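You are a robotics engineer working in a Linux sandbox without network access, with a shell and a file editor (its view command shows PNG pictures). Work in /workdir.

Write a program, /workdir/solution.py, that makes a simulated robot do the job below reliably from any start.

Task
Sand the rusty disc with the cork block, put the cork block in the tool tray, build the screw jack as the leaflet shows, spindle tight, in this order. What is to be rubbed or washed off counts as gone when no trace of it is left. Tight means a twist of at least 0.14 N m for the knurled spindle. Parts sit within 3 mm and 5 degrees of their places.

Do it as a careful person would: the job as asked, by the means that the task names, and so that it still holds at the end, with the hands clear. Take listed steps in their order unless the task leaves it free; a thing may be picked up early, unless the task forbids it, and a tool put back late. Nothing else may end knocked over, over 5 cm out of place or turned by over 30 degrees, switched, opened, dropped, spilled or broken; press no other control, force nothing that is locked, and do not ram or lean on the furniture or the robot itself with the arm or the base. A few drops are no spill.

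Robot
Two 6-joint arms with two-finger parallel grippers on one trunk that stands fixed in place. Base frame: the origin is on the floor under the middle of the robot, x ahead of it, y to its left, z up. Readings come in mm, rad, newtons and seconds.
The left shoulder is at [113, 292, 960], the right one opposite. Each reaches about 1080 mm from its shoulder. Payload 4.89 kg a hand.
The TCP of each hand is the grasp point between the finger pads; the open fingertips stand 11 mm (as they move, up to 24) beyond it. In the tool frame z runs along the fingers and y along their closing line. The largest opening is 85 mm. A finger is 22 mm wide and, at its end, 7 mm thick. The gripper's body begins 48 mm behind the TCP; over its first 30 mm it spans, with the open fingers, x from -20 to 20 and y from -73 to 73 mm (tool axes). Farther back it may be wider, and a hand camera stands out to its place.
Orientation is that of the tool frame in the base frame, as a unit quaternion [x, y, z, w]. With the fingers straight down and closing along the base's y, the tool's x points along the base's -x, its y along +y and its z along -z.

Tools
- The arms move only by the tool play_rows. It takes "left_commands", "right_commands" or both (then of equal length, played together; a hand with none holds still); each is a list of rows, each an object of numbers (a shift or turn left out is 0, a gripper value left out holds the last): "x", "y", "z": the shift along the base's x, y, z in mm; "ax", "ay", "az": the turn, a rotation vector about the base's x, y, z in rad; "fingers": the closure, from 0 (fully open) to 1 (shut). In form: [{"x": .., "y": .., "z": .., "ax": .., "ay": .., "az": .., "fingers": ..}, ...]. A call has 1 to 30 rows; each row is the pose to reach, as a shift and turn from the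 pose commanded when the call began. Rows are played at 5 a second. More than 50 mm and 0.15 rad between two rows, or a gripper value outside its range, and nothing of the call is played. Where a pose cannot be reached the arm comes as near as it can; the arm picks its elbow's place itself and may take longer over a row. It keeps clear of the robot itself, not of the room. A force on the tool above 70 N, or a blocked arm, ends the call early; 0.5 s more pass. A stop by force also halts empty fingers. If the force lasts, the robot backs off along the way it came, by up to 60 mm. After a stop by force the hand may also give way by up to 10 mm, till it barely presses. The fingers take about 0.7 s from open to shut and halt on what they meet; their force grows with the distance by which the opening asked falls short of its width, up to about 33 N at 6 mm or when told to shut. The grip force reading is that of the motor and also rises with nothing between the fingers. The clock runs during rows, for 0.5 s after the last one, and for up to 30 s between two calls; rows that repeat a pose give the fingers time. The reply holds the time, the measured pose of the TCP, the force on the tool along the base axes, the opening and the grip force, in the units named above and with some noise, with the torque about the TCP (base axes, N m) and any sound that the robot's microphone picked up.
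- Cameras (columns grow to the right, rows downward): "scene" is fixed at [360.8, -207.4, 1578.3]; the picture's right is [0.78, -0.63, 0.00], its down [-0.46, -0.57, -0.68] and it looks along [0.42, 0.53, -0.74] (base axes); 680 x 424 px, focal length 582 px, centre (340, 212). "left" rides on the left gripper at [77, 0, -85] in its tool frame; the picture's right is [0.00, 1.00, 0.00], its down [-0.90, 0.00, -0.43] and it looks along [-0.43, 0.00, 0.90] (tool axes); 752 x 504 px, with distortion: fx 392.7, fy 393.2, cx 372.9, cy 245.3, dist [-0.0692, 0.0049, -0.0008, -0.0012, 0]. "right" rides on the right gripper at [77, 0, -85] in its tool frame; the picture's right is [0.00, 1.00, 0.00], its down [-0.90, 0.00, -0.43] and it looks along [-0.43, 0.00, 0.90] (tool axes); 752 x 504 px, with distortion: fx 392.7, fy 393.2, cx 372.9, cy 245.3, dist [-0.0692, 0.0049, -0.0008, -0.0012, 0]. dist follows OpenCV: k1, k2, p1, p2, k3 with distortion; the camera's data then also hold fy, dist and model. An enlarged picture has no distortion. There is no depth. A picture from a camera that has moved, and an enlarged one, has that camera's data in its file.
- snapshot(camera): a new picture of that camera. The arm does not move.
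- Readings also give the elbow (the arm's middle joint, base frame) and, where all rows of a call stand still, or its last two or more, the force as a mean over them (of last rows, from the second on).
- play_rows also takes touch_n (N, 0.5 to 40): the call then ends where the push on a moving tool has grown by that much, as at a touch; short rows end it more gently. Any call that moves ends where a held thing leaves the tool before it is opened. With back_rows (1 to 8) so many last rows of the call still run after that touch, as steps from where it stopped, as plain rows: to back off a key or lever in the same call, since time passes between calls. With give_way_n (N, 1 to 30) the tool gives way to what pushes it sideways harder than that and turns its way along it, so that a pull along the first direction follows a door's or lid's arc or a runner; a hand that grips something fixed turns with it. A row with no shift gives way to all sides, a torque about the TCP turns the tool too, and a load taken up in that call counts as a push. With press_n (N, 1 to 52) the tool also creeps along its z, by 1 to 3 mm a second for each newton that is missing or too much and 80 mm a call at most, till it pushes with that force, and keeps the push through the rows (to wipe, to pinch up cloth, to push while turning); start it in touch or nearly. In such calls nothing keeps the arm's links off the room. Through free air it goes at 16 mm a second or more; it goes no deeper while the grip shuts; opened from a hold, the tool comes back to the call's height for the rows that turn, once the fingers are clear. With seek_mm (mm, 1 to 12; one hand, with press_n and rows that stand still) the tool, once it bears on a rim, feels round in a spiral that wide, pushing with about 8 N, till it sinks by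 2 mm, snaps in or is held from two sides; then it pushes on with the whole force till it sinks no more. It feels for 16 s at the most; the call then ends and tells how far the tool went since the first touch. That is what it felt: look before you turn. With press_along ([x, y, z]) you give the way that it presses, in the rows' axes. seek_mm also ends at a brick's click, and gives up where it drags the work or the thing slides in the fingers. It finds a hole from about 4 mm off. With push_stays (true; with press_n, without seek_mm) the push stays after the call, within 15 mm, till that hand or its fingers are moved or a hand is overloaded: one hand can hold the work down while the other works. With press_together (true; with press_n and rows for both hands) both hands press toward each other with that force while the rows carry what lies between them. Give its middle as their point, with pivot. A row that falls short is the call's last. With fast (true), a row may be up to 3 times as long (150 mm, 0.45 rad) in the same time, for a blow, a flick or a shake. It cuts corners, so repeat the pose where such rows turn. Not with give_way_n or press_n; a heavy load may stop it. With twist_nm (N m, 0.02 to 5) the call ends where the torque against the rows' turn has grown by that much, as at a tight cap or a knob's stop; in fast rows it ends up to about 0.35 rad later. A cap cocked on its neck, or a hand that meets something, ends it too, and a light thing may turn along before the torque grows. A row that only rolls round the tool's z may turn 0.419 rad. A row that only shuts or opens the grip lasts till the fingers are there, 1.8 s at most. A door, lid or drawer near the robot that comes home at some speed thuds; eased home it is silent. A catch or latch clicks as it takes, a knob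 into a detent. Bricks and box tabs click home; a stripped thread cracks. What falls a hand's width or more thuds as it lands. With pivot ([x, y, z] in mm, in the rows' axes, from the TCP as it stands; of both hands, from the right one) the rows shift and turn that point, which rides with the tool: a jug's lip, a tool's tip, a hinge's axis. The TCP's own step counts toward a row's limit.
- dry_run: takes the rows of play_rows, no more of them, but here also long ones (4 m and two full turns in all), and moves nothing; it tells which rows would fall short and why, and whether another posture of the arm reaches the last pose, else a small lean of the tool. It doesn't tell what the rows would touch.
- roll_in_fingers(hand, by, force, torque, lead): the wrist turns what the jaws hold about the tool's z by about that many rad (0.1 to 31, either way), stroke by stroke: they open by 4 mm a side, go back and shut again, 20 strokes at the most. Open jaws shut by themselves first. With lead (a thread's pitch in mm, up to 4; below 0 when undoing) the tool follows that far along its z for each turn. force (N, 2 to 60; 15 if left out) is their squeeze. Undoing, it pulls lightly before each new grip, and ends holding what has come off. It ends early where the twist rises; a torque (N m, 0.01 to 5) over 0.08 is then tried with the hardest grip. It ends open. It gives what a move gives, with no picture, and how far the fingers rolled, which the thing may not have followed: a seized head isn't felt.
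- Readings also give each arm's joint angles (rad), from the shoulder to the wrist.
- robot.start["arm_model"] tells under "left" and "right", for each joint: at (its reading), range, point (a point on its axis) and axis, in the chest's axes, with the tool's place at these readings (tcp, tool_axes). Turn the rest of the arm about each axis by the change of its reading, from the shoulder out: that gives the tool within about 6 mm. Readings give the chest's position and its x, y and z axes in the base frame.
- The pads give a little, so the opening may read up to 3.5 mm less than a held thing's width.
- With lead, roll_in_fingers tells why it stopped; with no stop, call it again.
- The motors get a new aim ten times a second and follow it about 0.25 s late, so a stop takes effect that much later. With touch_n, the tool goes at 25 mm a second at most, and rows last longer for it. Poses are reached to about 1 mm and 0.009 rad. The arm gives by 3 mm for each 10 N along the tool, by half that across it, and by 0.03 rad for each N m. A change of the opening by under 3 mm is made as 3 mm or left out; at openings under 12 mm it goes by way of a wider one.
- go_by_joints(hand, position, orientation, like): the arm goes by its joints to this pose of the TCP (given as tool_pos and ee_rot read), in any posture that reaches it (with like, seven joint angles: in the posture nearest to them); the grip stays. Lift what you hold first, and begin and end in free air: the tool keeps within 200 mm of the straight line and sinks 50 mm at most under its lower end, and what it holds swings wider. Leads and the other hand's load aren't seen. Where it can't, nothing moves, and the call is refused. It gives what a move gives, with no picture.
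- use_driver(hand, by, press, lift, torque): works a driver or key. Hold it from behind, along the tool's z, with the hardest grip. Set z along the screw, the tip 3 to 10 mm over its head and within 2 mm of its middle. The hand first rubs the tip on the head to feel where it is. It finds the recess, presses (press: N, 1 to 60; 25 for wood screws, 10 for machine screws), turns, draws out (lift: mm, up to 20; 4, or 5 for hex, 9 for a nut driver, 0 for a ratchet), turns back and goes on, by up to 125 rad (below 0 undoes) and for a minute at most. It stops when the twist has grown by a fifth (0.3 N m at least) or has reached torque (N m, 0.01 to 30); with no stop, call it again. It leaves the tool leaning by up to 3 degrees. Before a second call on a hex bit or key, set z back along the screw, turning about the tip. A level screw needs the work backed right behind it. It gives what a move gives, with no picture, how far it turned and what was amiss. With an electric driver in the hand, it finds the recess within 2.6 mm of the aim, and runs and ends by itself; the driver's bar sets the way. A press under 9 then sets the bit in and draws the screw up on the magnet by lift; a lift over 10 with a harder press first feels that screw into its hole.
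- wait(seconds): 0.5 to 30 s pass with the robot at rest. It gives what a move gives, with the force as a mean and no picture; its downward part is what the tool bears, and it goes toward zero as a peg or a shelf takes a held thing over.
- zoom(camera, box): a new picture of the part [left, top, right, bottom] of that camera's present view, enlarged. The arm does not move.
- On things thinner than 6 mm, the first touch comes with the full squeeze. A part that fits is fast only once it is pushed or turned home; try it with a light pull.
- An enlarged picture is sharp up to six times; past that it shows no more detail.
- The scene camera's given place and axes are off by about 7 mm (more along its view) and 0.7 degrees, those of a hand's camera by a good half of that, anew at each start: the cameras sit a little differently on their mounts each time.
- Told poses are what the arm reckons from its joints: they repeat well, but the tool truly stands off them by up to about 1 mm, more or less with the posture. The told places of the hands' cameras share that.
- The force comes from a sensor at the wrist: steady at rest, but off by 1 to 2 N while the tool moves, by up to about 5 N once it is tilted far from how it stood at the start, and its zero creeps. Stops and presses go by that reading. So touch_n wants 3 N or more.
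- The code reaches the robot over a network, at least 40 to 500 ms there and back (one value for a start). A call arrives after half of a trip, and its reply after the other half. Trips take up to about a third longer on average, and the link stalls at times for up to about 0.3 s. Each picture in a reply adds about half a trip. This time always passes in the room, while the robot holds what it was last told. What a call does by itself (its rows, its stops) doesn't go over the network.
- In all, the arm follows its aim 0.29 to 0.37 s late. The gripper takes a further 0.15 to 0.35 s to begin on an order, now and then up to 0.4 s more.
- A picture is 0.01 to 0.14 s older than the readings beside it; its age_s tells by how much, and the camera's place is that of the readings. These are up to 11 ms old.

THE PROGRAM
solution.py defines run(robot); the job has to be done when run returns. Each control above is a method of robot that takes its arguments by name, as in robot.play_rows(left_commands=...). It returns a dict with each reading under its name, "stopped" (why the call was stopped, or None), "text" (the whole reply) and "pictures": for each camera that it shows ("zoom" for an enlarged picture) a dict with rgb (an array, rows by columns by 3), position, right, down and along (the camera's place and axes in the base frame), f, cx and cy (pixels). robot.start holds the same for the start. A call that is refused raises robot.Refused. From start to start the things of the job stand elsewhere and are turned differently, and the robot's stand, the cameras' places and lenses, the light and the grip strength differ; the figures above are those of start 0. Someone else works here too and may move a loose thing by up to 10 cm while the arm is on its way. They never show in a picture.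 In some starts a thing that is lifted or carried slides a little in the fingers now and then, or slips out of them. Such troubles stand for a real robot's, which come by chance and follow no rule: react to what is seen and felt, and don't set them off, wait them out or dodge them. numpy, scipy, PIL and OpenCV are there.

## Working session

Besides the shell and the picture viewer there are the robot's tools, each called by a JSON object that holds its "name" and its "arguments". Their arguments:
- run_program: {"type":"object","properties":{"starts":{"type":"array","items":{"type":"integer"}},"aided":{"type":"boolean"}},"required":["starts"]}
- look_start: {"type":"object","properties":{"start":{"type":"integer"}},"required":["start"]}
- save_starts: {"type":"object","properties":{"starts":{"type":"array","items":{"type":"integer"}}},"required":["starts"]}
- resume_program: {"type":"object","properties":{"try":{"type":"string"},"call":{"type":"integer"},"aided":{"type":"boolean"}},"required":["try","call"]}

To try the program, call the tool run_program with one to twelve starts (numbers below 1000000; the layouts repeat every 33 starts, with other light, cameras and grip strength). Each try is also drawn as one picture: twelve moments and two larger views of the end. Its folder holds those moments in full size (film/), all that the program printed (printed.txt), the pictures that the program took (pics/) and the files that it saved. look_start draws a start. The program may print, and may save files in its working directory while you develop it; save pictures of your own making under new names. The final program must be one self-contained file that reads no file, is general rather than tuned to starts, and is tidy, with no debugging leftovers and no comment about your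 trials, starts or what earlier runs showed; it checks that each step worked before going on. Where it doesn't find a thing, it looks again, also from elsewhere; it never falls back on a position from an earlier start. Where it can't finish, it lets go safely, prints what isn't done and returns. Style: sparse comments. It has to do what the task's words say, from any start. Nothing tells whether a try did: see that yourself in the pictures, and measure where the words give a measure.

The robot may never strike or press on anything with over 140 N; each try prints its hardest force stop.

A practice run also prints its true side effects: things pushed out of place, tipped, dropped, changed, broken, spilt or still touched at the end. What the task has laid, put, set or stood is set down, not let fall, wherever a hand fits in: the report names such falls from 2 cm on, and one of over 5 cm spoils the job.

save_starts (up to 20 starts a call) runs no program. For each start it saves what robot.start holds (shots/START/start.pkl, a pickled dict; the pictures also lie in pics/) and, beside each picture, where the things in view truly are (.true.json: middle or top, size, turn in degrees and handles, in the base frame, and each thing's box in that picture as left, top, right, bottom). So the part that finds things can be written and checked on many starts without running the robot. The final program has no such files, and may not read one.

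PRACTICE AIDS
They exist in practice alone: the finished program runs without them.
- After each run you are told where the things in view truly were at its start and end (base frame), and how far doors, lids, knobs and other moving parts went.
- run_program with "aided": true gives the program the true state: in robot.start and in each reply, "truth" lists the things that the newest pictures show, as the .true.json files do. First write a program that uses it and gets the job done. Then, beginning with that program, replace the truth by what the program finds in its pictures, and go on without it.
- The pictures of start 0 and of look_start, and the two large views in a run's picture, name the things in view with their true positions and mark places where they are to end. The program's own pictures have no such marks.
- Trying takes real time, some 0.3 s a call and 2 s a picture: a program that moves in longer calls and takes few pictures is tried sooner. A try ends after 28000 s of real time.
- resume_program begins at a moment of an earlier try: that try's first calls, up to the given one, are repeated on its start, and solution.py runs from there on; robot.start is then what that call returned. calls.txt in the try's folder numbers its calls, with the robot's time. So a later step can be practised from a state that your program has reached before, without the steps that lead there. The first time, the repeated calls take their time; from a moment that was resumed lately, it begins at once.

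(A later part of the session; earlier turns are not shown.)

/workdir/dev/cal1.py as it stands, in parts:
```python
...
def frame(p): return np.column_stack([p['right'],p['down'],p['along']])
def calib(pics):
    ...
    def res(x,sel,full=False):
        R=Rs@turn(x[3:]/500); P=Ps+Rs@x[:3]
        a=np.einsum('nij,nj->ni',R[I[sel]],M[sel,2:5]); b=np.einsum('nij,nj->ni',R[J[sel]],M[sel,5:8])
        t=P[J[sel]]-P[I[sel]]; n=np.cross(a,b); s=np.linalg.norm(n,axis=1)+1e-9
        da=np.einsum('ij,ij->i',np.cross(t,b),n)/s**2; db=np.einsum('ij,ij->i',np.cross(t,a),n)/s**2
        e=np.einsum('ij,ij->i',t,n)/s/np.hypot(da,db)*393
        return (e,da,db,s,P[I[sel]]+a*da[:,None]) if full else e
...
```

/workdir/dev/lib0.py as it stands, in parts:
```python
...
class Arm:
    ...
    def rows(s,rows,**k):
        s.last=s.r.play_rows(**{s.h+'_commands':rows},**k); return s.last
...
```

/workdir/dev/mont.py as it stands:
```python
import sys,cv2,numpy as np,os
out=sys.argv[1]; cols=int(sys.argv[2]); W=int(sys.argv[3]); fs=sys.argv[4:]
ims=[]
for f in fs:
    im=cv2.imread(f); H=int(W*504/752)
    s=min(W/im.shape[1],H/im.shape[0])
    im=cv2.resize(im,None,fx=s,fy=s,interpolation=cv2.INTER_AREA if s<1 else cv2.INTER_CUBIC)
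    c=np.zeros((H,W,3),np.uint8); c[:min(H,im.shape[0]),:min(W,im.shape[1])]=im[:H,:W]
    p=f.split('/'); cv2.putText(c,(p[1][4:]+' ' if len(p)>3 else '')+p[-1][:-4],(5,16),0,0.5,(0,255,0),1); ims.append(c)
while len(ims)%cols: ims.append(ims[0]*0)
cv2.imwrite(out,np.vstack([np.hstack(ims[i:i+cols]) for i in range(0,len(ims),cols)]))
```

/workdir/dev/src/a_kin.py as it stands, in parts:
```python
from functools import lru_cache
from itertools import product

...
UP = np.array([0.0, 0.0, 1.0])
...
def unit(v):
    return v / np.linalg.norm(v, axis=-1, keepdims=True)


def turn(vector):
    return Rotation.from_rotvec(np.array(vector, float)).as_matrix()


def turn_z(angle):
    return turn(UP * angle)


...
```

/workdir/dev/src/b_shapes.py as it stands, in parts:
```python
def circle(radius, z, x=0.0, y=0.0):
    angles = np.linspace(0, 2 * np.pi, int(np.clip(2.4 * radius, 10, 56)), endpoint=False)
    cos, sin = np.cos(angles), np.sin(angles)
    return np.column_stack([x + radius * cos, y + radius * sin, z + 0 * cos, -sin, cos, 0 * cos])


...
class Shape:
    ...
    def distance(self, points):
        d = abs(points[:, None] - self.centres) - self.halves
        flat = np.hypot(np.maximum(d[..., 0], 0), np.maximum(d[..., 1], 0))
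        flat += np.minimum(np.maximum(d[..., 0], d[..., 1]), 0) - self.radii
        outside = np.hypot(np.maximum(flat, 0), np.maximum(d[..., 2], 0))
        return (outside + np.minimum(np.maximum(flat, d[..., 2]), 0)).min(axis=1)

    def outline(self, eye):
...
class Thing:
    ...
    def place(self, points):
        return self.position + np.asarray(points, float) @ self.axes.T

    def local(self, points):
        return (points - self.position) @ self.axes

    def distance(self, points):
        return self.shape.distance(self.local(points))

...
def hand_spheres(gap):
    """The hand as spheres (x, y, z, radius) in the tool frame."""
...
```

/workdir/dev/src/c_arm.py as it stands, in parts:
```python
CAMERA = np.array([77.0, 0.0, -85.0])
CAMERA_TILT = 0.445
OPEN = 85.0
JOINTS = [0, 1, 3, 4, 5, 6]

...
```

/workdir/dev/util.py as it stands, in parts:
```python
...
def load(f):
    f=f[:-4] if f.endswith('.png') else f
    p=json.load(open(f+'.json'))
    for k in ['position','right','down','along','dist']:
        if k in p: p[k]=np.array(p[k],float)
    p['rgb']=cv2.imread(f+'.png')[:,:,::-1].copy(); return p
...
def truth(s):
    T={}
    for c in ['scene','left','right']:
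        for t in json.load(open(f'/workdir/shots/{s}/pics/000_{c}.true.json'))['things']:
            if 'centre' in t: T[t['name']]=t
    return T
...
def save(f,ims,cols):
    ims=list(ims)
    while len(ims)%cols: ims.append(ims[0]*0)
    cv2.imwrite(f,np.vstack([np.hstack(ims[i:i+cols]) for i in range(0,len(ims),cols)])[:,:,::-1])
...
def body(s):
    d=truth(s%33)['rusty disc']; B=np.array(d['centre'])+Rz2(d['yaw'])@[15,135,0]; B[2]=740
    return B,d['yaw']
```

{"name": "run_program", "arguments": {"starts": [14,15,17,18,19,20,23,27,31,32], "aided": true}}

```text
start 14: the program ran to its end; ended at 51 s after 28 calls; force stops 0; side effects: none; picture: runs/013_start14/film.png
truly, at the start (base frame, mm): cork block middle [716.0, 229.0, 756.0], turned -150.0 degrees; rusty disc middle [805.0, 125.0, 763.0], turned 0.0 degrees; tool tray top [760.0, 13.0, 744.0], turned -74.0 degrees; thrust ring middle [725.0, 430.0, 773.0], turned -90.0 degrees; jack saddle middle [684.0, 126.0, 754.0], turned -92.0 degrees; knurled spindle middle [832.0, 503.0, 762.0], turned 172.0 degrees; vice screw bar middle [430.0, 535.0, 846.0], turned to 0.0 degrees (shut 0.0, open 200.0); vice jaw middle [430.0, 610.0, 870.0], slid to 0.0 (shut 0.0, open 80.0); tool tray middle [760.0, 13.0, 747.0], turned -74.0 degrees; top tool cabinet drawer middle [769.0, -450.0, 872.0], slid to 0.0 (shut 0.0, open 375.0)
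truly, at the end (base frame, mm): cork block middle [716.0, 229.0, 756.0], turned -150.0 degrees; rusty disc middle [805.0, 125.0, 763.0], turned 0.0 degrees; thrust ring middle [725.0, 430.0, 773.0], turned -90.0 degrees; jack saddle middle [684.0, 126.0, 754.0], turned -92.0 degrees; knurled spindle middle [832.0, 503.0, 762.0], turned 172.0 degrees; jack leaflet middle [987.0, 280.0, 873.0], turned -88.0 degrees; top tool cabinet drawer middle [769.0, -450.0, 872.0], slid to 0.0 (shut 0.0, open 375.0); tool tray middle [760.0, 13.0, 747.0], turned -74.0 degrees
truly, parts that move: vice screw bar turns from 0 (shut) to 200 (open) degrees: 0 at the start, 0 to 0 on the way, 0 at the end; vice jaw slides from 0 (shut) to 80 (open) mm: 0 at the start, 0 to 0 on the way, 0 at the end; top tool cabinet drawer slides from 0 (shut) to 375 (open) mm: 0 at the start, 0 to 0 on the way, 0 at the end
([167.0, 20.0, 133.0], -88.0, [420.0, 193.0, 265.0], 0)

start 15: the program ran to its end; ended at 47 s after 29 calls; force stops 0; side effects: none; picture: runs/013_start15/film.png
truly, at the start (base frame, mm): cork block middle [738.0, 270.0, 756.0], turned -68.0 degrees; rusty disc middle [855.0, 275.0, 763.0], turned 0.0 degrees; tool tray top [825.0, 148.0, 744.0], turned -93.0 degrees; thrust ring middle [813.0, 586.0, 773.0], turned -92.0 degrees; jack saddle middle [700.0, 488.0, 754.0], turned -110.0 degrees; knurled spindle middle [740.0, 335.0, 762.0], turned 90.0 degrees; vice screw bar middle [480.0, 685.0, 846.0], turned to 0.0 degrees (shut 0.0, open 200.0); vice jaw middle [480.0, 760.0, 870.0], slid to 0.0 (shut 0.0, open 80.0); tool tray middle [825.0, 148.0, 747.0], turned -93.0 degrees; top tool cabinet drawer middle [819.0, -300.0, 872.0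], slid to 0.0 (shut 0.0, open 375.0)
truly, at the end (base frame, mm): cork block middle [738.0, 270.0, 756.0], turned -68.0 degrees; rusty disc middle [855.0, 275.0, 763.0], turned 0.0 degrees; thrust ring middle [813.0, 586.0, 773.0], turned -92.0 degrees; jack saddle middle [700.0, 488.0, 754.0], turned -110.0 degrees; knurled spindle middle [740.0, 335.0, 762.0], turned 90.0 degrees; jack leaflet middle [1028.0, 360.0, 873.0], turned -95.0 degrees; top tool cabinet drawer middle [819.0, -300.0, 872.0], slid to 0.0 (shut 0.0, open 375.0)
truly, parts that move: vice screw bar turns from 0 (shut) to 200 (open) degrees: 0 at the start, 0 to 0 on the way, 0 at the end; vice jaw slides from 0 (shut) to 80 (open) mm: 0 at the start, 0 to 0 on the way, 0 at the end; top tool cabinet drawer slides from 0 (shut) to 375 (open) mm: 0 at the start, 0 to 0 on the way, 0 at the end
([158.0, -50.0, 133.0], -95.0, [420.0, 193.0, 265.0], 0)

start 17: the program ran to its end; ended at 47 s after 27 calls; force stops 0; side effects: none; picture: runs/013_start17/film.png
truly, at the start (base frame, mm): cork block middle [649.0, -368.0, 756.0], turned 46.0 degrees; rusty disc middle [658.0, -551.0, 763.0], turned -45.0 degrees; tool tray top [538.0, -535.0, 744.0], turned -44.0 degrees; thrust ring middle [841.0, -296.0, 773.0], turned -148.0 degrees; jack saddle middle [744.0, -388.0, 754.0], turned -83.0 degrees; knurled spindle middle [943.0, -225.0, 760.0], turned 89.0 degrees; tool tray middle [538.0, -535.0, 747.0], turned -44.0 degrees; vice screw bar middle [682.0, 4.0, 846.0], turned to 0.0 degrees (shut 0.0, open 200.0); vice jaw middle [735.0, 57.0, 870.0], slid to 0.0 (shut 0.0, open 80.0)
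truly, at the end (base frame, mm): cork block middle [649.0, -368.0, 756.0], turned 46.0 degrees; rusty disc middle [658.0, -551.0, 763.0], turned -45.0 degrees; tool tray top [538.0, -535.0, 744.0], turned -44.0 degrees; thrust ring middle [841.0, -296.0, 773.0], turned -148.0 degrees; jack saddle middle [744.0, -388.0, 754.0], turned -83.0 degrees; knurled spindle middle [943.0, -225.0, 760.0], turned 89.0 degrees; jack leaflet middle [865.0, -603.0, 873.0], turned -135.0 degrees; vice screw bar middle [682.0, 4.0, 846.0], turned to 0.0 degrees (shut 0.0, open 200.0); vice jaw middle [735.0, 57.0, 870.0], slid to 0.0 (shut 0.0, open 80.0); tool tray middle [538.0, -535.0, 747.0], turned -44.0 degrees
truly, parts that move: vice screw bar turns from 0 (shut) to 200 (open) degrees: 0 at the start, 0 to 0 on the way, 0 at the end; vice jaw slides from 0 (shut) to 80 (open) mm: 0 at the start, 0 to 0 on the way, 0 at the end
([168.0, -25.0, 133.0], -90.0, [420.0, 193.0, 265.0], 0)

start 18: the program ran to its end; ended at 50 s after 28 calls; force stops 0; side effects: none; picture: runs/013_start18/film.png
truly, at the start (base frame, mm): cork block middle [725.0, 188.0, 756.0], turned 82.0 degrees; rusty disc middle [805.0, 125.0, 763.0], turned 0.0 degrees; tool tray top [699.0, 45.0, 744.0], turned -87.0 degrees; thrust ring middle [766.0, 421.0, 773.0], turned -96.0 degrees; jack saddle middle [662.0, 338.0, 754.0], turned 131.0 degrees; knurled spindle middle [627.0, 180.0, 760.0], turned 166.0 degrees; vice screw bar middle [430.0, 535.0, 846.0], turned to 0.0 degrees (shut 0.0, open 200.0); vice jaw middle [430.0, 610.0, 870.0], slid to 0.0 (shut 0.0, open 80.0); tool tray middle [699.0, 45.0, 747.0], turned -87.0 degrees; top tool cabinet drawer middle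 [769.0, -450.0, 872.0], slid to 0.0 (shut 0.0, open 375.0); bottom left small parts cabinet drawer middle [985.0, -321.0, 1008.0], slid to 0.0 (shut 0.0, open 125.0)
truly, at the end (base frame, mm): cork block middle [725.0, 188.0, 756.0], turned 82.0 degrees; rusty disc middle [805.0, 125.0, 763.0], turned 0.0 degrees; tool tray top [699.0, 45.0, 744.0], turned -87.0 degrees; thrust ring middle [766.0, 421.0, 773.0], turned -96.0 degrees; jack saddle middle [662.0, 338.0, 754.0], turned 131.0 degrees; knurled spindle middle [627.0, 180.0, 760.0], turned 166.0 degrees; jack leaflet middle [975.0, 240.0, 873.0], turned -90.0 degrees; tool tray middle [699.0, 45.0, 747.0], turned -87.0 degrees; top tool cabinet drawer middle [769.0, -450.0, 872.0], slid to 0.0 (shut 0.0, open 375.0)
truly, parts that move: vice screw bar turns from 0 (shut) to 200 (open) degrees: 0 at the start, 0 to 0 on the way, 0 at the end; vice jaw slides from 0 (shut) to 80 (open) mm: 0 at the start, 0 to 0 on the way, 0 at the end; top tool cabinet drawer slides from 0 (shut) to 375 (open) mm: 0 at the start, 0 to 0 on the way, 0 at the end; bottom left small parts cabinet drawer slides from 0 (shut) to 125 (open) mm: 0 at the start, 0 to 0 on the way, 0 at the end
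([155.0, -20.0, 133.0], -90.0, [420.0, 193.0, 265.0], 0)

start 19: the program ran to its end; ended at 45 s after 28 calls; force stops 0; side effects: none; picture: runs/013_start19/film.png
truly, at the start (base frame, mm): cork block middle [773.0, 282.0, 756.0], turned 94.0 degrees; rusty disc middle [855.0, 225.0, 763.0], turned 0.0 degrees; tool tray top [763.0, 105.0, 744.0], turned -98.0 degrees; thrust ring middle [775.0, 530.0, 773.0], turned -90.0 degrees; jack saddle middle [793.0, 374.0, 754.0], turned -92.0 degrees; knurled spindle middle [775.0, 586.0, 760.0], turned -169.0 degrees; vice screw bar middle [480.0, 635.0, 846.0], turned to 0.0 degrees (shut 0.0, open 200.0); vice jaw middle [480.0, 710.0, 870.0], slid to 0.0 (shut 0.0, open 80.0); tool tray middle [763.0, 105.0, 747.0], turned -98.0 degrees
truly, at the end (base frame, mm): cork block middle [773.0, 282.0, 756.0], turned 94.0 degrees; rusty disc middle [855.0, 225.0, 763.0], turned 0.0 degrees; tool tray top [763.0, 105.0, 744.0], turned -98.0 degrees; thrust ring middle [775.0, 530.0, 773.0], turned -90.0 degrees; jack saddle middle [793.0, 374.0, 754.0], turned -92.0 degrees; knurled spindle middle [775.0, 586.0, 760.0], turned -169.0 degrees; vice screw bar middle [480.0, 635.0, 846.0], turned to 0.0 degrees (shut 0.0, open 200.0); jack leaflet middle [1026.0, 303.0, 873.0], turned -92.0 degrees; top tool cabinet drawer middle [819.0, -350.0, 872.0], slid to 0.0 (shut 0.0, open 375.0); tool tray middle [763.0, 105.0, 747.0], turned -98.0 degrees
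truly, parts that move: vice screw bar turns from 0 (shut) to 200 (open) degrees: 0 at the start, 0 to 0 on the way, 0 at the end; vice jaw slides from 0 (shut) to 80 (open) mm: 0 at the start, 0 to 0 on the way, 0 at the end; top tool cabinet drawer slides from 0 (shut) to 375 (open) mm: 0 at the start, 0 to 0 on the way, 0 at the end
([156.0, -57.0, 133.0], -92.0, [420.0, 193.0, 265.0], 0)

start 20: the program ran to its end; ended at 46 s after 29 calls; force stops 0; side effects: none; picture: runs/013_start20/film.png
truly, at the start (base frame, mm): cork block middle [779.0, 256.0, 756.0], turned -170.0 degrees; rusty disc middle [905.0, 225.0, 763.0], turned 0.0 degrees; tool tray top [852.0, 113.0, 744.0], turned -85.0 degrees; thrust ring middle [872.0, 523.0, 773.0], turned -77.0 degrees; jack saddle middle [722.0, 360.0, 754.0], turned -8.0 degrees; knurled spindle middle [930.0, 478.0, 762.0], turned 171.0 degrees; vice screw bar middle [530.0, 635.0, 846.0], turned to 0.0 degrees (shut 0.0, open 200.0); vice jaw middle [530.0, 710.0, 870.0], slid to 0.0 (shut 0.0, open 80.0); tool tray middle [852.0, 113.0, 747.0], turned -85.0 degrees
truly, at the end (base frame, mm): cork block middle [779.0, 256.0, 756.0], turned -170.0 degrees; rusty disc middle [905.0, 225.0, 763.0], turned 0.0 degrees; tool tray top [852.0, 113.0, 744.0], turned -85.0 degrees; thrust ring middle [872.0, 523.0, 773.0], turned -77.0 degrees; jack saddle middle [722.0, 360.0, 754.0], turned -8.0 degrees; knurled spindle middle [930.0, 478.0, 762.0], turned 171.0 degrees; jack leaflet middle [1088.0, 384.0, 873.0], turned -93.0 degrees; tool tray middle [852.0, 113.0, 747.0], turned -85.0 degrees
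truly, parts that move: vice screw bar turns from 0 (shut) to 200 (open) degrees: 0 at the start, 0 to 0 on the way, 0 at the end; vice jaw slides from 0 (shut) to 80 (open) mm: 0 at the start, 0 to 0 on the way, 0 at the end
([168.0, 24.0, 133.0], -93.0, [420.0, 193.0, 265.0], 0)

start 23: the program ran to its end; ended at 39 s after 27 calls; force stops 0; side effects: none; picture: runs/013_start23/film.png
truly, at the start (base frame, mm): cork block middle [683.0, 287.0, 756.0], turned -101.0 degrees; rusty disc middle [805.0, 225.0, 763.0], turned 0.0 degrees; tool tray top [743.0, 118.0, 744.0], turned -107.0 degrees; thrust ring middle [752.0, 530.0, 773.0], turned -76.0 degrees; jack saddle middle [682.0, 607.0, 754.0], turned 42.0 degrees; knurled spindle middle [749.0, 374.0, 762.0], turned -150.0 degrees; vice screw bar middle [430.0, 635.0, 846.0], turned to 0.0 degrees (shut 0.0, open 200.0); vice jaw middle [430.0, 710.0, 870.0], slid to 0.0 (shut 0.0, open 80.0); tool tray middle [743.0, 118.0, 747.0], turned -107.0 degrees; top tool cabinet drawer middle [769.0, -350.0, 872.0], slid to 0.0 (shut 0.0, open 375.0)
truly, at the end (base frame, mm): cork block middle [683.0, 287.0, 756.0], turned -101.0 degrees; rusty disc middle [805.0, 225.0, 763.0], turned 0.0 degrees; tool tray top [743.0, 118.0, 744.0], turned -107.0 degrees; thrust ring middle [752.0, 530.0, 773.0], turned -76.0 degrees; jack saddle middle [682.0, 607.0, 754.0], turned 42.0 degrees; knurled spindle middle [749.0, 374.0, 762.0], turned -150.0 degrees; jack leaflet middle [975.0, 399.0, 873.0], turned -91.0 degrees; vice screw bar middle [430.0, 635.0, 846.0], turned to 0.0 degrees (shut 0.0, open 200.0); vice jaw middle [430.0, 710.0, 870.0], slid to 0.0 (shut 0.0, open 80.0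); top tool cabinet drawer middle [769.0, -350.0, 872.0], slid to 0.0 (shut 0.0, open 375.0); tool tray middle [743.0, 118.0, 747.0], turned -107.0 degrees
truly, parts that move: vice screw bar turns from 0 (shut) to 200 (open) degrees: 0 at the start, 0 to 0 on the way, 0 at the end; vice jaw slides from 0 (shut) to 80 (open) mm: 0 at the start, 0 to 0 on the way, 0 at the end; top tool cabinet drawer slides from 0 (shut) to 375 (open) mm: 0 at the start, 0 to 0 on the way, 0 at the end; bottom left small parts cabinet drawer slides from 0 (shut) to 125 (open) mm: 0 at the start, 0 to 0 on the way, 0 at the end
([155.0, 39.0, 133.0], -91.0, [420.0, 193.0, 265.0], 0)

start 27: the program ran to its end; ended at 41 s after 27 calls; force stops 0; side effects: none; picture: runs/013_start27/film.png
truly, at the start (base frame, mm): cork block middle [704.0, 282.0, 756.0], turned 129.0 degrees; rusty disc middle [805.0, 225.0, 763.0], turned 0.0 degrees; tool tray top [713.0, 115.0, 744.0], turned -99.0 degrees; thrust ring middle [750.0, 536.0, 773.0], turned -82.0 degrees; jack saddle middle [695.0, 608.0, 754.0], turned 77.0 degrees; knurled spindle middle [633.0, 454.0, 760.0], turned -60.0 degrees; vice screw bar middle [430.0, 635.0, 846.0], turned to 0.0 degrees (shut 0.0, open 200.0); vice jaw middle [430.0, 710.0, 870.0], slid to 0.0 (shut 0.0, open 80.0); tool tray middle [713.0, 115.0, 747.0], turned -99.0 degrees; top tool cabinet drawer middle [769.0, -350.0, 872.0], slid to 0.0 (shut 0.0, open 375.0)
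truly, at the end (base frame, mm): cork block middle [704.0, 282.0, 756.0], turned 129.0 degrees; rusty disc middle [805.0, 225.0, 763.0], turned 0.0 degrees; tool tray top [713.0, 115.0, 744.0], turned -99.0 degrees; thrust ring middle [750.0, 536.0, 773.0], turned -82.0 degrees; jack saddle middle [695.0, 608.0, 754.0], turned 77.0 degrees; knurled spindle middle [633.0, 454.0, 760.0], turned -60.0 degrees; jack leaflet middle [974.0, 311.0, 873.0], turned -92.0 degrees; vice screw bar middle [430.0, 635.0, 846.0], turned to 0.0 degrees (shut 0.0, open 200.0); vice jaw middle [430.0, 710.0, 870.0], slid to 0.0 (shut 0.0, open 80.0); top tool cabinet drawer middle [769.0, -350.0, 872.0], slid to 0.0 (shut 0.0, open 375.0); tool tray middle [713.0, 115.0, 747.0], turned -99.0 degrees
truly, parts that move: vice screw bar turns from 0 (shut) to 200 (open) degrees: 0 at the start, 0 to 0 on the way, 0 at the end; vice jaw slides from 0 (shut) to 80 (open) mm: 0 at the start, 0 to 0 on the way, 0 at the end; top tool cabinet drawer slides from 0 (shut) to 375 (open) mm: 0 at the start, 0 to 0 on the way, 0 at the end; bottom left small parts cabinet drawer slides from 0 (shut) to 125 (open) mm: 0 at the start, 0 to 0 on the way, 0 at the end
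([154.0, -49.0, 133.0], -92.0, [420.0, 193.0, 265.0], 0)

start 31: the program ran to its end; ended at 36 s after 27 calls; force stops 0; side effects: none; picture: runs/013_start31/film.png
truly, at the start (base frame, mm): cork block middle [688.0, 237.0, 756.0], turned 59.0 degrees; rusty disc middle [805.0, 175.0, 763.0], turned 0.0 degrees; tool tray top [779.0, 76.0, 744.0], turned -101.0 degrees; thrust ring middle [752.0, 485.0, 773.0], turned -103.0 degrees; jack saddle middle [834.0, 412.0, 754.0], turned -42.0 degrees; knurled spindle middle [764.0, 240.0, 762.0], turned -121.0 degrees; vice screw bar middle [430.0, 585.0, 846.0], turned to 0.0 degrees (shut 0.0, open 200.0); vice jaw middle [430.0, 660.0, 870.0], slid to 0.0 (shut 0.0, open 80.0); tool tray middle [779.0, 76.0, 747.0], turned -101.0 degrees; top tool cabinet drawer middle [769.0, -400.0, 872.0], slid to 0.0 (shut 0.0, open 375.0)
truly, at the end (base frame, mm): cork block middle [688.0, 237.0, 756.0], turned 59.0 degrees; rusty disc middle [805.0, 175.0, 763.0], turned 0.0 degrees; thrust ring middle [752.0, 485.0, 773.0], turned -103.0 degrees; jack saddle middle [834.0, 412.0, 754.0], turned -42.0 degrees; knurled spindle middle [764.0, 240.0, 762.0], turned -121.0 degrees; jack leaflet middle [987.0, 357.0, 873.0], turned -90.0 degrees; top tool cabinet drawer middle [769.0, -400.0, 872.0], slid to 0.0 (shut 0.0, open 375.0); tool tray middle [779.0, 76.0, 747.0], turned -101.0 degrees
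truly, parts that move: vice screw bar turns from 0 (shut) to 200 (open) degrees: 0 at the start, 0 to 0 on the way, 0 at the end; vice jaw slides from 0 (shut) to 80 (open) mm: 0 at the start, 0 to 0 on the way, 0 at the end; top tool cabinet drawer slides from 0 (shut) to 375 (open) mm: 0 at the start, 0 to 0 on the way, 0 at the end; bottom left small parts cabinet drawer slides from 0 (shut) to 125 (open) mm: 0 at the start, 0 to 0 on the way, 0 at the end
([167.0, 47.0, 133.0], -90.0, [420.0, 193.0, 265.0], 0)

start 32: the program ran to its end; ended at 45 s after 28 calls; force stops 0; side effects: none; picture: runs/013_start32/film.png
truly, at the start (base frame, mm): cork block middle [729.0, 164.0, 756.0], turned -90.0 degrees; rusty disc middle [855.0, 125.0, 763.0], turned 0.0 degrees; tool tray top [833.0, 30.0, 744.0], turned -96.0 degrees; thrust ring middle [805.0, 420.0, 773.0], turned -84.0 degrees; jack saddle middle [724.0, 311.0, 754.0], turned 81.0 degrees; knurled spindle middle [884.0, 331.0, 760.0], turned 85.0 degrees; vice screw bar middle [480.0, 535.0, 846.0], turned to 0.0 degrees (shut 0.0, open 200.0); vice jaw middle [480.0, 610.0, 870.0], slid to 0.0 (shut 0.0, open 80.0)
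truly, at the end (base frame, mm): cork block middle [729.0, 164.0, 756.0], turned -90.0 degrees; rusty disc middle [855.0, 125.0, 763.0], turned 0.0 degrees; thrust ring middle [805.0, 420.0, 773.0], turned -84.0 degrees; jack saddle middle [724.0, 311.0, 754.0], turned 81.0 degrees; knurled spindle middle [884.0, 331.0, 760.0], turned 85.0 degrees; jack leaflet middle [1039.0, 260.0, 873.0], turned -90.0 degrees; tool tray middle [833.0, 30.0, 747.0], turned -96.0 degrees
truly, parts that move: vice screw bar turns from 0 (shut) to 200 (open) degrees: 0 at the start, 0 to 0 on the way, 0 at the end; vice jaw slides from 0 (shut) to 80 (open) mm: 0 at the start, 0 to 0 on the way, 0 at the end
([169.0, 0.0, 133.0], -90.0, [420.0, 193.0, 265.0], 0)
```

```bash
cd /workdir; ls runs/012_start0 runs/012_start0/film; cat runs/012_start0/pics/004_left.json; head -c 600 runs/012_start0/calls.txt
```

```text
runs/012_start0:
calls.txt
film
film.png
pics
printed.txt
solution.py

runs/012_start0/film:
00_0s.png
01_5s.png
02_5s.png
03_10s.png
04_16s.png
05_24s.png
06_24s.png
07_29s.png
08_36s.png
09_41s.png
10_41s.png
11_43s.png
{"position": [711.5, 384.5, 1224.0], "right": [0.0575, 0.9984, 0.0005], "down": [0.9016, -0.0522, 0.4295], "along": [0.4289, -0.0242, -0.9031], "f": 392.7, "cx": 372.9, "cy": 245.3, "fy": 393.2, "dist": [-0.0692, 0.0049, -0.0008, -0.0012, 0], "model": "radial", "age_s": 0.034}1 2.4 s play_rows
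2 5.4 s play_rows
3 5.5 s snapshot
4 8.3 s play_rows
5 8.4 s snapshot
6 10.3 s play_rows
7 10.4 s snapshot
8 15.6 s play_rows
9 15.7 s snapshot
10 19.9 s play_rows
11 23.8 s play_rows
12 23.8 s snapshot
13 27.4 s play_rows
14 27.5 s snapshot
15 29.4 s play_rows
16 29.4 s snapshot
17 32.8 s play_rows
18 33.0 s snapshot
19 35.9 s play_rows
20 36.0 s snapshot
21 37.5 s play_rows
22 37.6 s snapshot
23 38.9 s play_rows
24 39.0 s snapshot
25 41.0 s play_rows
26 41.0 s snapshot
27 42.8 s play_rows
28 42.9 s snapshot
```

```bash
cd /workdir; fs=""; for d in runs/01[123]_start*; do f=$(ls $d/pics/*.png | grep -v /000_ | sed -n 3p); fs="$fs $f"; done; python3 dev/mont.py dev/m.png 5 384 $fs
```

```text
(no output)
```

View /workdir/dev/m.png

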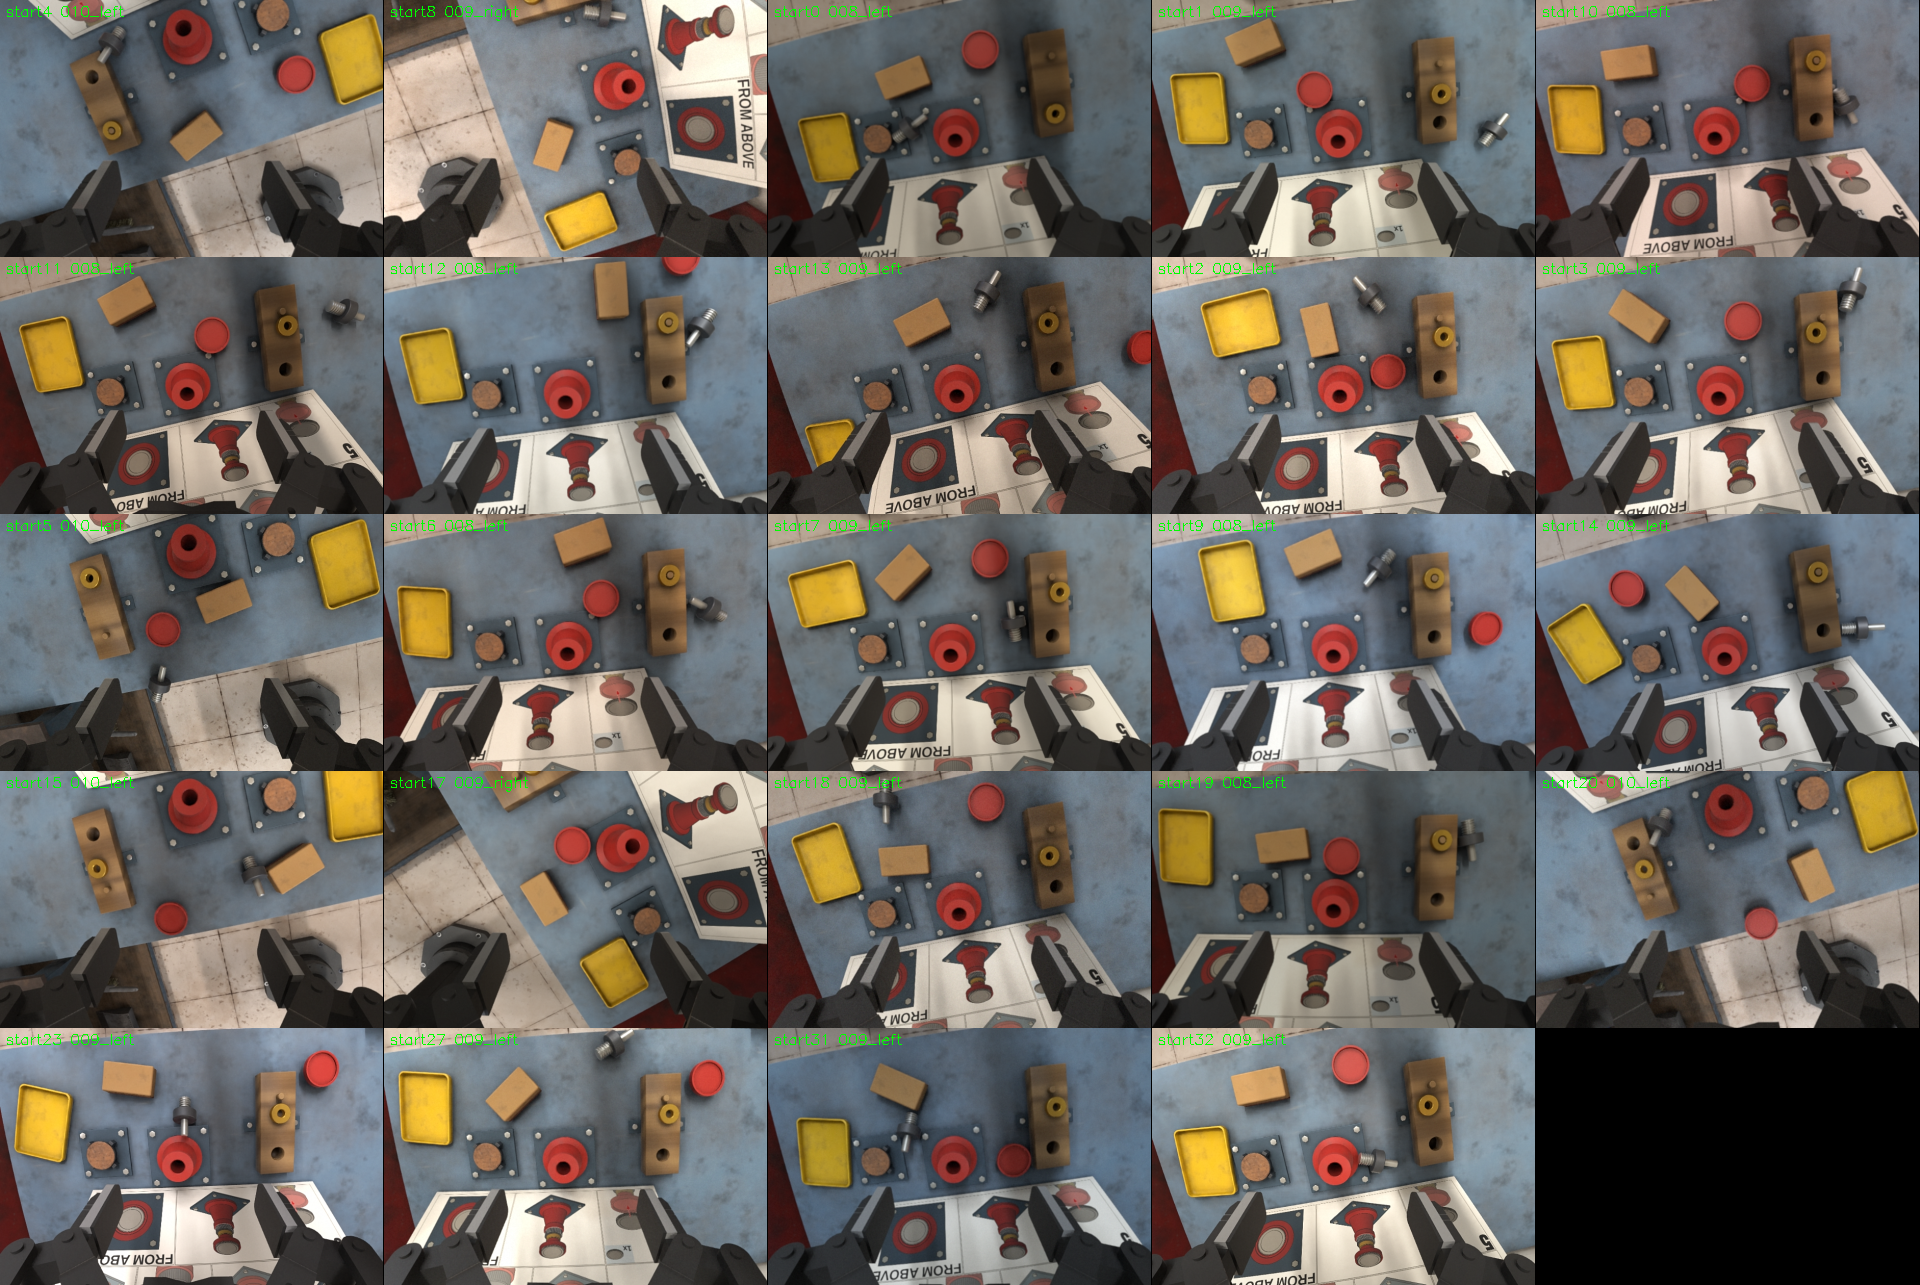

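```bash
cd /workdir; cat > dev/src/d_view.py <<'EOF'


# Colour classes as ranges of log(red / green) and log(green / blue).
COLOURS = {"red": ((0.5, 9), (-0.3, 0.4)), "yellow": ((0.0, 0.42), (0.7, 9)), "wood": ((0.13, 0.6), (0.15, 0.75)),
           "steel": ((-0.1, 0.15), (-0.1, 0.15))}


def sample(image, pixels):
    flat = np.resize(pixels.astype(np.float32), (pixels.size // 2048 + 1, 1024, 2))
    values = cv2.remap(image, flat, None, cv2.INTER_LINEAR).reshape(-1, *image.shape[2:])
    return values[:pixels.size // 2].reshape(*pixels.shape[:-1], *image.shape[2:])


class View:
    """A picture with its camera. With a gap it is a hand camera's, and the fingers are masked."""

    def __init__(self, picture, gap=None, mount=np.zeros(6)):
        self.rgb = np.asarray(picture["rgb"], np.uint8)
        self.focal = np.array([picture["f"], picture.get("fy", picture["f"])])
        self.centre = np.array([picture["cx"], picture["cy"]])
        self.lens = np.array(picture.get("dist", np.zeros(5)), float)
        self.told_eye = np.array(picture["position"], float)
        self.told_frame = Rotation.from_matrix(np.transpose([picture[k] for k in ("right", "down", "along")])).as_matrix()
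        self.remount(mount)
        self.free = np.pad(np.ones(np.subtract(self.rgb.shape[:2], 8), np.float32), 4)
        if gap is not None:
            self.mask_fingers(gap)
        self.tone = np.log(cv2.GaussianBlur(self.rgb.astype(np.float32), (0, 0), 0.8) + 15)

    def remount(self, mount):
        self.eye = self.told_eye + self.told_frame @ mount[:3]
        self.frame = self.told_frame @ turn(mount[3:] / 500)

    def mask_fingers(self, gap):
        spheres = hand_spheres(round(gap))
        spheres = spheres[spheres[:, 2] > -56]
        points = (spheres[:, :3] - CAMERA) @ CAMERA_AXES
        points += (self.told_eye - self.eye) @ self.frame
        points = points @ self.told_frame.T @ self.frame
        for pixel, radius in zip(self.pixels(points), (spheres[:, 3] + 2) * self.focal[0] / points[:, 2]):
            cv2.circle(self.free, tuple(pixel.astype(int).tolist()), int(radius), 0, -1)

    def pixels(self, points):
        flat = np.clip(points[..., :2] / np.maximum(points[..., 2:], 1), -1.6, 1.6)
        square = (flat ** 2).sum(axis=-1, keepdims=True)
        k1, k2, p1, p2, k3 = self.lens
        scale = 1 + square * (k1 + square * (k2 + square * k3)) + 2 * flat @ [[p2], [p1]]
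        return (flat * scale + square * [p2, p1]) * self.focal + self.centre

    def project(self, points):
        return self.pixels((points - self.eye) @ self.frame)

    def bearings(self, pixels):
        flat = cv2.undistortPoints(((pixels - self.centre) / self.focal)[:, None], np.eye(3), self.lens)[:, 0]
        return unit(np.column_stack([flat, np.ones(len(flat))]))

    def sees(self, points, things=()):
        seen = sample(self.free, self.project(points)) > 0.9
        steps = np.r_[np.arange(1.2, 10, 1.1), np.arange(11, 40, 2.5), np.arange(41, 130, 5)]
        for thing in things:
            rays = unit(self.eye - points)
            near = seen & (np.linalg.norm(np.cross(thing.position - points, rays), axis=1) < thing.shape.extent)
            probes = points[near, None] + rays[near, None] * steps[:, None]
            seen[near] = thing.distance(probes.reshape(-1, 3)).reshape(-1, len(steps)).min(axis=1) > -0.45
        return seen

    @cached_property
    def chroma(self):
        return -np.diff(self.tone, axis=2)

    @cached_property
    def colours(self):
        return {name: np.all([(low < self.chroma[..., i]) & (self.chroma[..., i] < high)
                              for i, (low, high) in enumerate(ranges)], axis=0).astype(np.uint8) * 255
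                for name, ranges in COLOURS.items()}

    @cached_property
    def grain(self):
        """The direction of the edges as a doubled angle, scaled by how clear they are."""
        dx, dy = (cv2.Sobel(self.tone, cv2.CV_32F, *order, scale=1 / 8) for order in ((1, 0), (0, 1)))
        xx, yy, xy = (cv2.GaussianBlur(p.mean(axis=2), (0, 0), 1.0) for p in (dx * dx, dy * dy, dx * dy))
        return np.dstack([yy - xx, -2 * xy]) * (self.free / (xx + yy + 0.03 ** 2))[..., None]

    @cached_property
    def features(self):
        grey = cv2.cvtColor(self.rgb, cv2.COLOR_RGB2GRAY)
        mask = cv2.erode(self.free, np.ones((15, 15))).astype(np.uint8)
        points, descriptors = cv2.SIFT_create(1500, contrastThreshold=0.015).detectAndCompute(grey, mask)
        return self.bearings(np.array([p.pt for p in points]) - 0.25), descriptors


def calibrate(views):
    """The hand camera's true seat on its mount, from features that several views share."""
    matches = []
    for (i, one), (j, other) in combinations(enumerate(views), 2):
        for best, second in cv2.BFMatcher().knnMatch(one.features[1], other.features[1], k=2):
            if best.distance < 0.75 * second.distance:
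                matches.append((i, j, *one.features[0][best.queryIdx], *other.features[0][best.trainIdx]))
    matches = np.array(matches)

    def misses(mount, rows):
        for view in views:
            view.remount(mount)
        eyes, frames = np.array([v.eye for v in views]), np.array([v.frame for v in views])
        i, j = rows[:, :2].astype(int).T
        a, b = np.einsum("nij,nj->ni", frames[i], rows[:, 2:5]), np.einsum("nij,nj->ni", frames[j], rows[:, 5:])
        between, normal = eyes[j] - eyes[i], np.cross(a, b)
        sine = np.linalg.norm(normal, axis=1) + 1e-9
        depths = np.array([(np.cross(between, ray) * normal).sum(axis=1) for ray in (a, b)]) / sine ** 2
        error = (between * normal).sum(axis=1) / sine / (np.hypot(*depths) + 1e-9) * views[0].focal[0]
        return error, (depths.min(axis=0) > 100) & (depths.max(axis=0) < 1500) & (sine > 0.08)

    mount = np.zeros(6)
    for limit in (25, 8, 3, 1.5):
        error, sound = misses(mount, matches)
        good = matches[sound & (abs(error) < limit)]
        mount = least_squares(lambda m: np.r_[misses(m, good)[0], m / 20], mount, loss="cauchy", f_scale=limit / 4).x
    misses(mount, good)
    return mount, len(good)
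EOF
python3 - <<'EOF'
import re
p='dev/src/a_kin.py'; s=open(p).read()
s=s.replace("from functools import lru_cache\nfrom itertools import product","from functools import cached_property, lru_cache\nfrom itertools import combinations, product")
open(p,'w').write(s)
p='dev/src/c_arm.py'; s=open(p).read()
s=s.replace("CAMERA_TILT = 0.445\n","CAMERA_TILT = 0.445\nCAMERA_AXES = turn([0, -CAMERA_TILT, 0]) @ turn_z(np.pi / 2)\n")
open(p,'w').write(s)
EOF
cat > dev/S.py <<'EOF'
import glob,sys,os,json,time,pickle
sys.path.insert(0,'/workdir/dev')
for _f in sorted(glob.glob('/workdir/dev/src/*.py')): exec(compile(open(_f).read(),_f,'exec'))
import util
from util import load,truth,save,start
np.set_printoptions(precision=2,suppress=True,linewidth=170)
DS={int(d.split('start')[1]):d for d in glob.glob('/workdir/runs/01[123]_start*')}
DS=dict(sorted(DS.items()))
NAMES={'block':'cork block','disc':'rusty disc','ring':'thrust ring','saddle':'jack saddle','spindle':'knurled spindle','tray':'tool tray'}
def pics(s): return [load(f) for f in sorted(glob.glob(DS[s]+'/pics/*.png')) if '/000_' not in f]
def mounts():
    f='/workdir/dev/mounts.pkl'
    return pickle.load(open(f,'rb')) if os.path.exists(f) else {}
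def views(s):
    m=mounts().get(s,np.zeros(6)); return [View(p,85,m) for p in pics(s)]
def draw(view,things,others=(),z=1,box=None,mask=False):
    im=cv2.resize(view.rgb,None,fx=z,fy=z,interpolation=cv2.INTER_CUBIC)
    if mask: im=(im*(0.5+0.5*cv2.resize(view.free,None,fx=z,fy=z))[...,None]+60*(1-cv2.resize(view.free,None,fx=z,fy=z))[...,None]*[0,1,0]).astype(np.uint8)
    for t in things:
        P=t.place(t.shape.outline(t.local(view.eye))[:,:3]); P=P[view.sees(P,[t,*others])]
        if len(P):
          for u in (view.project(P)+0.5)*z-0.5: cv2.circle(im,(int(round(u[0])),int(round(u[1]))),1,(0,255,0),-1)
    return im
def crop(view,thing,things=None,others=(),size=400,half=None):
    half=half or thing.shape.extent*0.95
    r=half*view.focal[0]/((thing.position-view.eye)@view.frame[:,2]); c=view.project(thing.position+(UP*25 if thing.name=='body' else 0)); z=size/2/r
    M=np.array([[z,0,size/2-c[0]*z],[0,z,size/2-c[1]*z]])
    im=cv2.warpAffine(view.rgb,M,(size,size),flags=cv2.INTER_CUBIC)
    im=np.clip(im*(150/max(np.percentile(im,90),60)),0,255).astype(np.uint8) if np.percentile(im,90)<150 else im
    for t in (things if things is not None else [thing]):
        P=t.place(t.shape.outline(t.local(view.eye))[:,:3]); P=P[view.sees(P,[t,*others])]
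        if len(P):
          for u in view.project(P)*z+M[:,2]: cv2.circle(im,(int(round(u[0])),int(round(u[1]))),1,(0,255,0),-1)
    return im
EOF
cat > dev/t2.py <<'EOF'
from S import *
M={}
for s in DS:
    V=[View(p,85) for p in pics(s)]; t=time.time()
    m,n=calibrate(V[:9]); t=time.time()-t; m2,n2=calibrate(V); M[s]=m2
    print(s,m,n,m2-m,round(t,1))
pickle.dump(M,open('dev/mounts.pkl','wb'))
EOF
python3 dev/t2.py
```

```text
0 [ 1.93  0.3  -0.42 -0.59 -4.13 -0.63] 964 [ 0.11 -0.01  0.09 -0.08 -0.2   0.03] 0.7
1 [-3.39 -2.09  1.66 -0.45 -0.18 -1.19] 1096 [ 0.07  0.08  0.04  0.13 -0.14  0.  ] 0.7
2 [-1.93  0.43 -4.79 -0.39 -5.87 -1.63] 897 [-0.02  0.05  0.06  0.07  0.03 -0.05] 0.8
3 [ 2.11 -1.42  8.28  1.65 -2.72 -1.36] 1024 [ 0.08 -0.04 -0.06 -0.05 -0.18  0.09] 0.7
4 [-0.55 -0.27  1.26  1.43  0.9  -2.96] 1246 [ 0.02 -0.    0.33  0.1  -0.01 -0.17] 0.8
5 [-0.27 -3.36 -0.05 -2.42 -0.34  0.46] 1077 [ 0.01 -0.01 -0.05 -0.02  0.01 -0.03] 0.7
6 [ 2.44 -3.83  1.16 -6.51 -2.02 -3.73] 1250 [ 0.03  0.04  0.1   0.06 -0.09  0.13] 0.7
7 [ 3.23 -1.92  0.   -0.77 -2.06  0.64] 1185 [-0.12  0.12 -0.01  0.22  0.2   0.07] 0.6
8 [ 3.19  1.59 -0.54  1.59  3.56 -0.42] 1416 [ 0.01 -0.06  0.46  0.01 -0.02  0.01] 0.9
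9 [ 2.33 -4.29 -0.11 -0.03  2.53  2.61] 1132 [-0.06  0.15 -0.05  0.21  0.08  0.02] 0.8
10 [ 4.53  1.11 -1.23 -1.11  1.11  1.84] 1035 [ 0.28  0.1   0.06  0.03 -0.49 -0.07] 0.7
11 [-0.62  0.59 -7.8  -5.1  -0.22 -2.53] 962 [ 0.05  0.12  0.21  0.09 -0.12  0.1 ] 0.7
12 [ 2.69 -5.74  4.21  1.27  1.58 -2.73] 1009 [ 0.04  0.09 -0.02  0.14 -0.06 -0.11] 0.6
13 [-0.41  2.98  2.34  0.45 -0.89  5.39] 1023 [-0.03  0.03 -0.05 -0.03 -0.01  0.15] 0.8
14 [-3.88 -6.34 -2.5  -1.46  2.3   3.08] 944 [ 0.03  0.03 -0.07 -0.03 -0.08 -0.04] 0.6
15 [ 1.39  0.05  1.32 -1.7  -0.43 -2.06] 1441 [ 0.05  0.31 -0.92  0.04 -0.08 -0.11] 0.8
17 [-3.28 -0.32  4.28  1.78  0.86 -0.16] 2000 [-0.03  0.06 -0.28  0.03  0.01  0.2 ] 0.8
18 [-3.58 -5.41 -6.52 -2.4  -2.16  1.3 ] 1075 [-0.04 -0.01 -0.03  0.01  0.07 -0.05] 0.9
19 [-1.81  0.94  5.55  3.36 -2.39 -3.59] 985 [-0.06 -0.03  0.    0.    0.16 -0.27] 0.6
20 [ -3.51  -1.22 -10.82   0.2   -1.23  -1.31] 976 [ 0.11 -0.17  0.04 -0.29 -0.14 -0.22] 0.9
23 [ 0.57  0.67 -6.25  0.4   2.64  1.63] 1184 [ 0.04 -0.02 -0.04 -0.07 -0.07 -0.08] 0.7
27 [ 2.48 -3.6  -8.09 -1.43 -2.32  0.72] 1092 [-0.08  0.05  0.03  0.11  0.15 -0.14] 0.8
31 [-1.3  -0.58 -4.42 -0.43 -1.01  2.14] 984 [-0.03  0.09 -0.04  0.18  0.05  0.02] 0.8
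32 [ 2.78 -1.94  2.24  0.75  4.75 -1.27] 827 [-0.04 -0.09  0.02 -0.07  0.09 -0.11] 0.7
```

```bash
cd /workdir; python3 - <<'EOF'
p='dev/src/d_view.py'; s=open(p).read()
a=s.index('    def __init__(self, picture'); b=s.index('    def pixels(')
s=s[:a]+'''    def __init__(self, picture, gap=None, mount=np.zeros(6)):
        self.picture, self.gap = picture, gap
        self.rgb = np.asarray(picture["rgb"], np.uint8)
        self.tone = np.log(cv2.GaussianBlur(self.rgb.astype(np.float32), (0, 0), 0.8) + 15)
        self.focal = np.array([picture["f"], picture.get("fy", picture["f"])])
        self.centre = np.array([picture["cx"], picture["cy"]])
        self.lens = np.array(picture.get("dist", np.zeros(5)), float)
        frame = Rotation.from_matrix(np.transpose([picture[k] for k in ("right", "down", "along")])).as_matrix()
        self.eye, self.frame = picture["position"] + frame @ mount[:3], frame @ turn(mount[3:] / 500)
        self.free = np.pad(np.ones(np.subtract(self.rgb.shape[:2], 8), np.float32), 4)
        if gap is not None:
            spheres = hand_spheres(round(gap))
            spheres = spheres[spheres[:, 2] > -56]
            points = ((spheres[:, :3] - CAMERA) @ CAMERA_AXES - mount[:3]) @ turn(mount[3:] / 500)
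            for pixel, radius in zip(self.pixels(points), (spheres[:, 3] + 1.5) * self.focal[0] / points[:, 2]):
                cv2.circle(self.free, pixel.astype(int).tolist(), int(radius), 0, -1)

'''+s[b:]
s=s.replace('''        for view in views:
            view.remount(mount)
        eyes, frames = np.array([v.eye for v in views]), np.array([v.frame for v in views])
''','''        eyes = np.array([view.eye + view.frame @ mount[:3] for view in views])
        frames = np.array([view.frame for view in views]) @ turn(mount[3:] / 500)
''').replace("    misses(mount, good)\n    return","    return")
open(p,'w').write(s)
EOF
cat > dev/t3.py <<'EOF'
from S import *
rows={}
for s in DS:
    V=views(s); T=truth(s); B,y=util.body(s); W=turn_z(np.radians(y))
    th=[Thing('body',B,W),Thing('rack',B+W@[-55,170,0],W)]
    for k,n in NAMES.items():
        if n not in T: continue
        c=np.array(T[n]['centre'],float)
        if k=='tray': c[2]=740
        th.append(Thing(k,c,turn_z(np.radians(T[n]['yaw']))))
    for v in V[1:]:
        for t in th:
            if t.name=='spindle': P=t.position+np.random.randn(30,3)*2
            else: P=t.place(t.shape.skin)
            ok=v.sees(P,[o for o in th if o.name!='spindle'])
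            if ok.sum()>10: rows.setdefault(t.name,[]).append(np.median(sample(np.dstack([v.chroma,v.tone[...,1]]),v.project(P[ok])),axis=0))
        P=B+np.random.uniform([-190,-300,0],[60,400,0],(400,3))@W.T; ok=v.sees(P,th)
        rows.setdefault('table',[]).extend(sample(np.dstack([v.chroma,v.tone[...,1]]),v.project(P[ok])))
for k,r in rows.items(): print(k,len(r),*[np.percentile(np.array(r)[:,i],[1,10,50,90,99]) for i in range(3)])
V=views(3)
cl=lambda v: np.dstack([np.maximum.reduce([v.colours['red'],v.colours['yellow'],v.colours['wood']//2,v.colours['steel']]),np.maximum.reduce([v.colours['yellow'],v.colours['wood']//3,v.colours['steel']]),v.colours['steel']])
save('dev/m.png',[draw(V[2],[],mask=True),cl(V[2]),cl(views(0)[2]),cl(views(13)[2])],2)
EOF
python3 dev/t3.py
```

```text
body 253 [0.76 0.83 0.91 0.96 0.99] [0.03 0.07 0.12 0.14 0.15] [3.92 4.07 4.26 4.43 4.54]
rack 193 [0.16 0.2  0.23 0.26 0.29] [0.21 0.26 0.31 0.34 0.36] [4.25 4.42 4.67 4.83 4.9 ]
block 210 [0.19 0.22 0.26 0.29 0.31] [0.33 0.34 0.4  0.42 0.43] [4.61 4.75 4.95 5.1  5.19]
disc 188 [0.24 0.28 0.31 0.34 0.37] [0.21 0.23 0.28 0.3  0.32] [4.35 4.53 4.73 4.85 4.95]
ring 172 [0.07 0.19 0.25 0.27 0.3 ] [0.6  0.72 0.8  0.83 0.84] [4.53 4.74 4.96 5.26 5.52]
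saddle 212 [0.67 0.76 0.88 0.98 1.03] [0.03 0.06 0.11 0.14 0.16] [3.81 3.95 4.25 4.47 4.61]
spindle 186 [-0.04 -0.01  0.02  0.06  0.09] [-0.05 -0.03  0.02  0.04  0.06] [3.72 3.89 4.26 4.64 4.94]
table 42297 [-0.16 -0.12 -0.07 -0.01  0.27] [-0.14 -0.11 -0.05 -0.01  1.16] [3.83 4.36 4.76 4.99 5.16]
tray 126 [0.16 0.18 0.22 0.25 0.28] [0.81 0.89 1.08 1.22 1.3 ] [4.88 5.   5.15 5.27 5.32]
```

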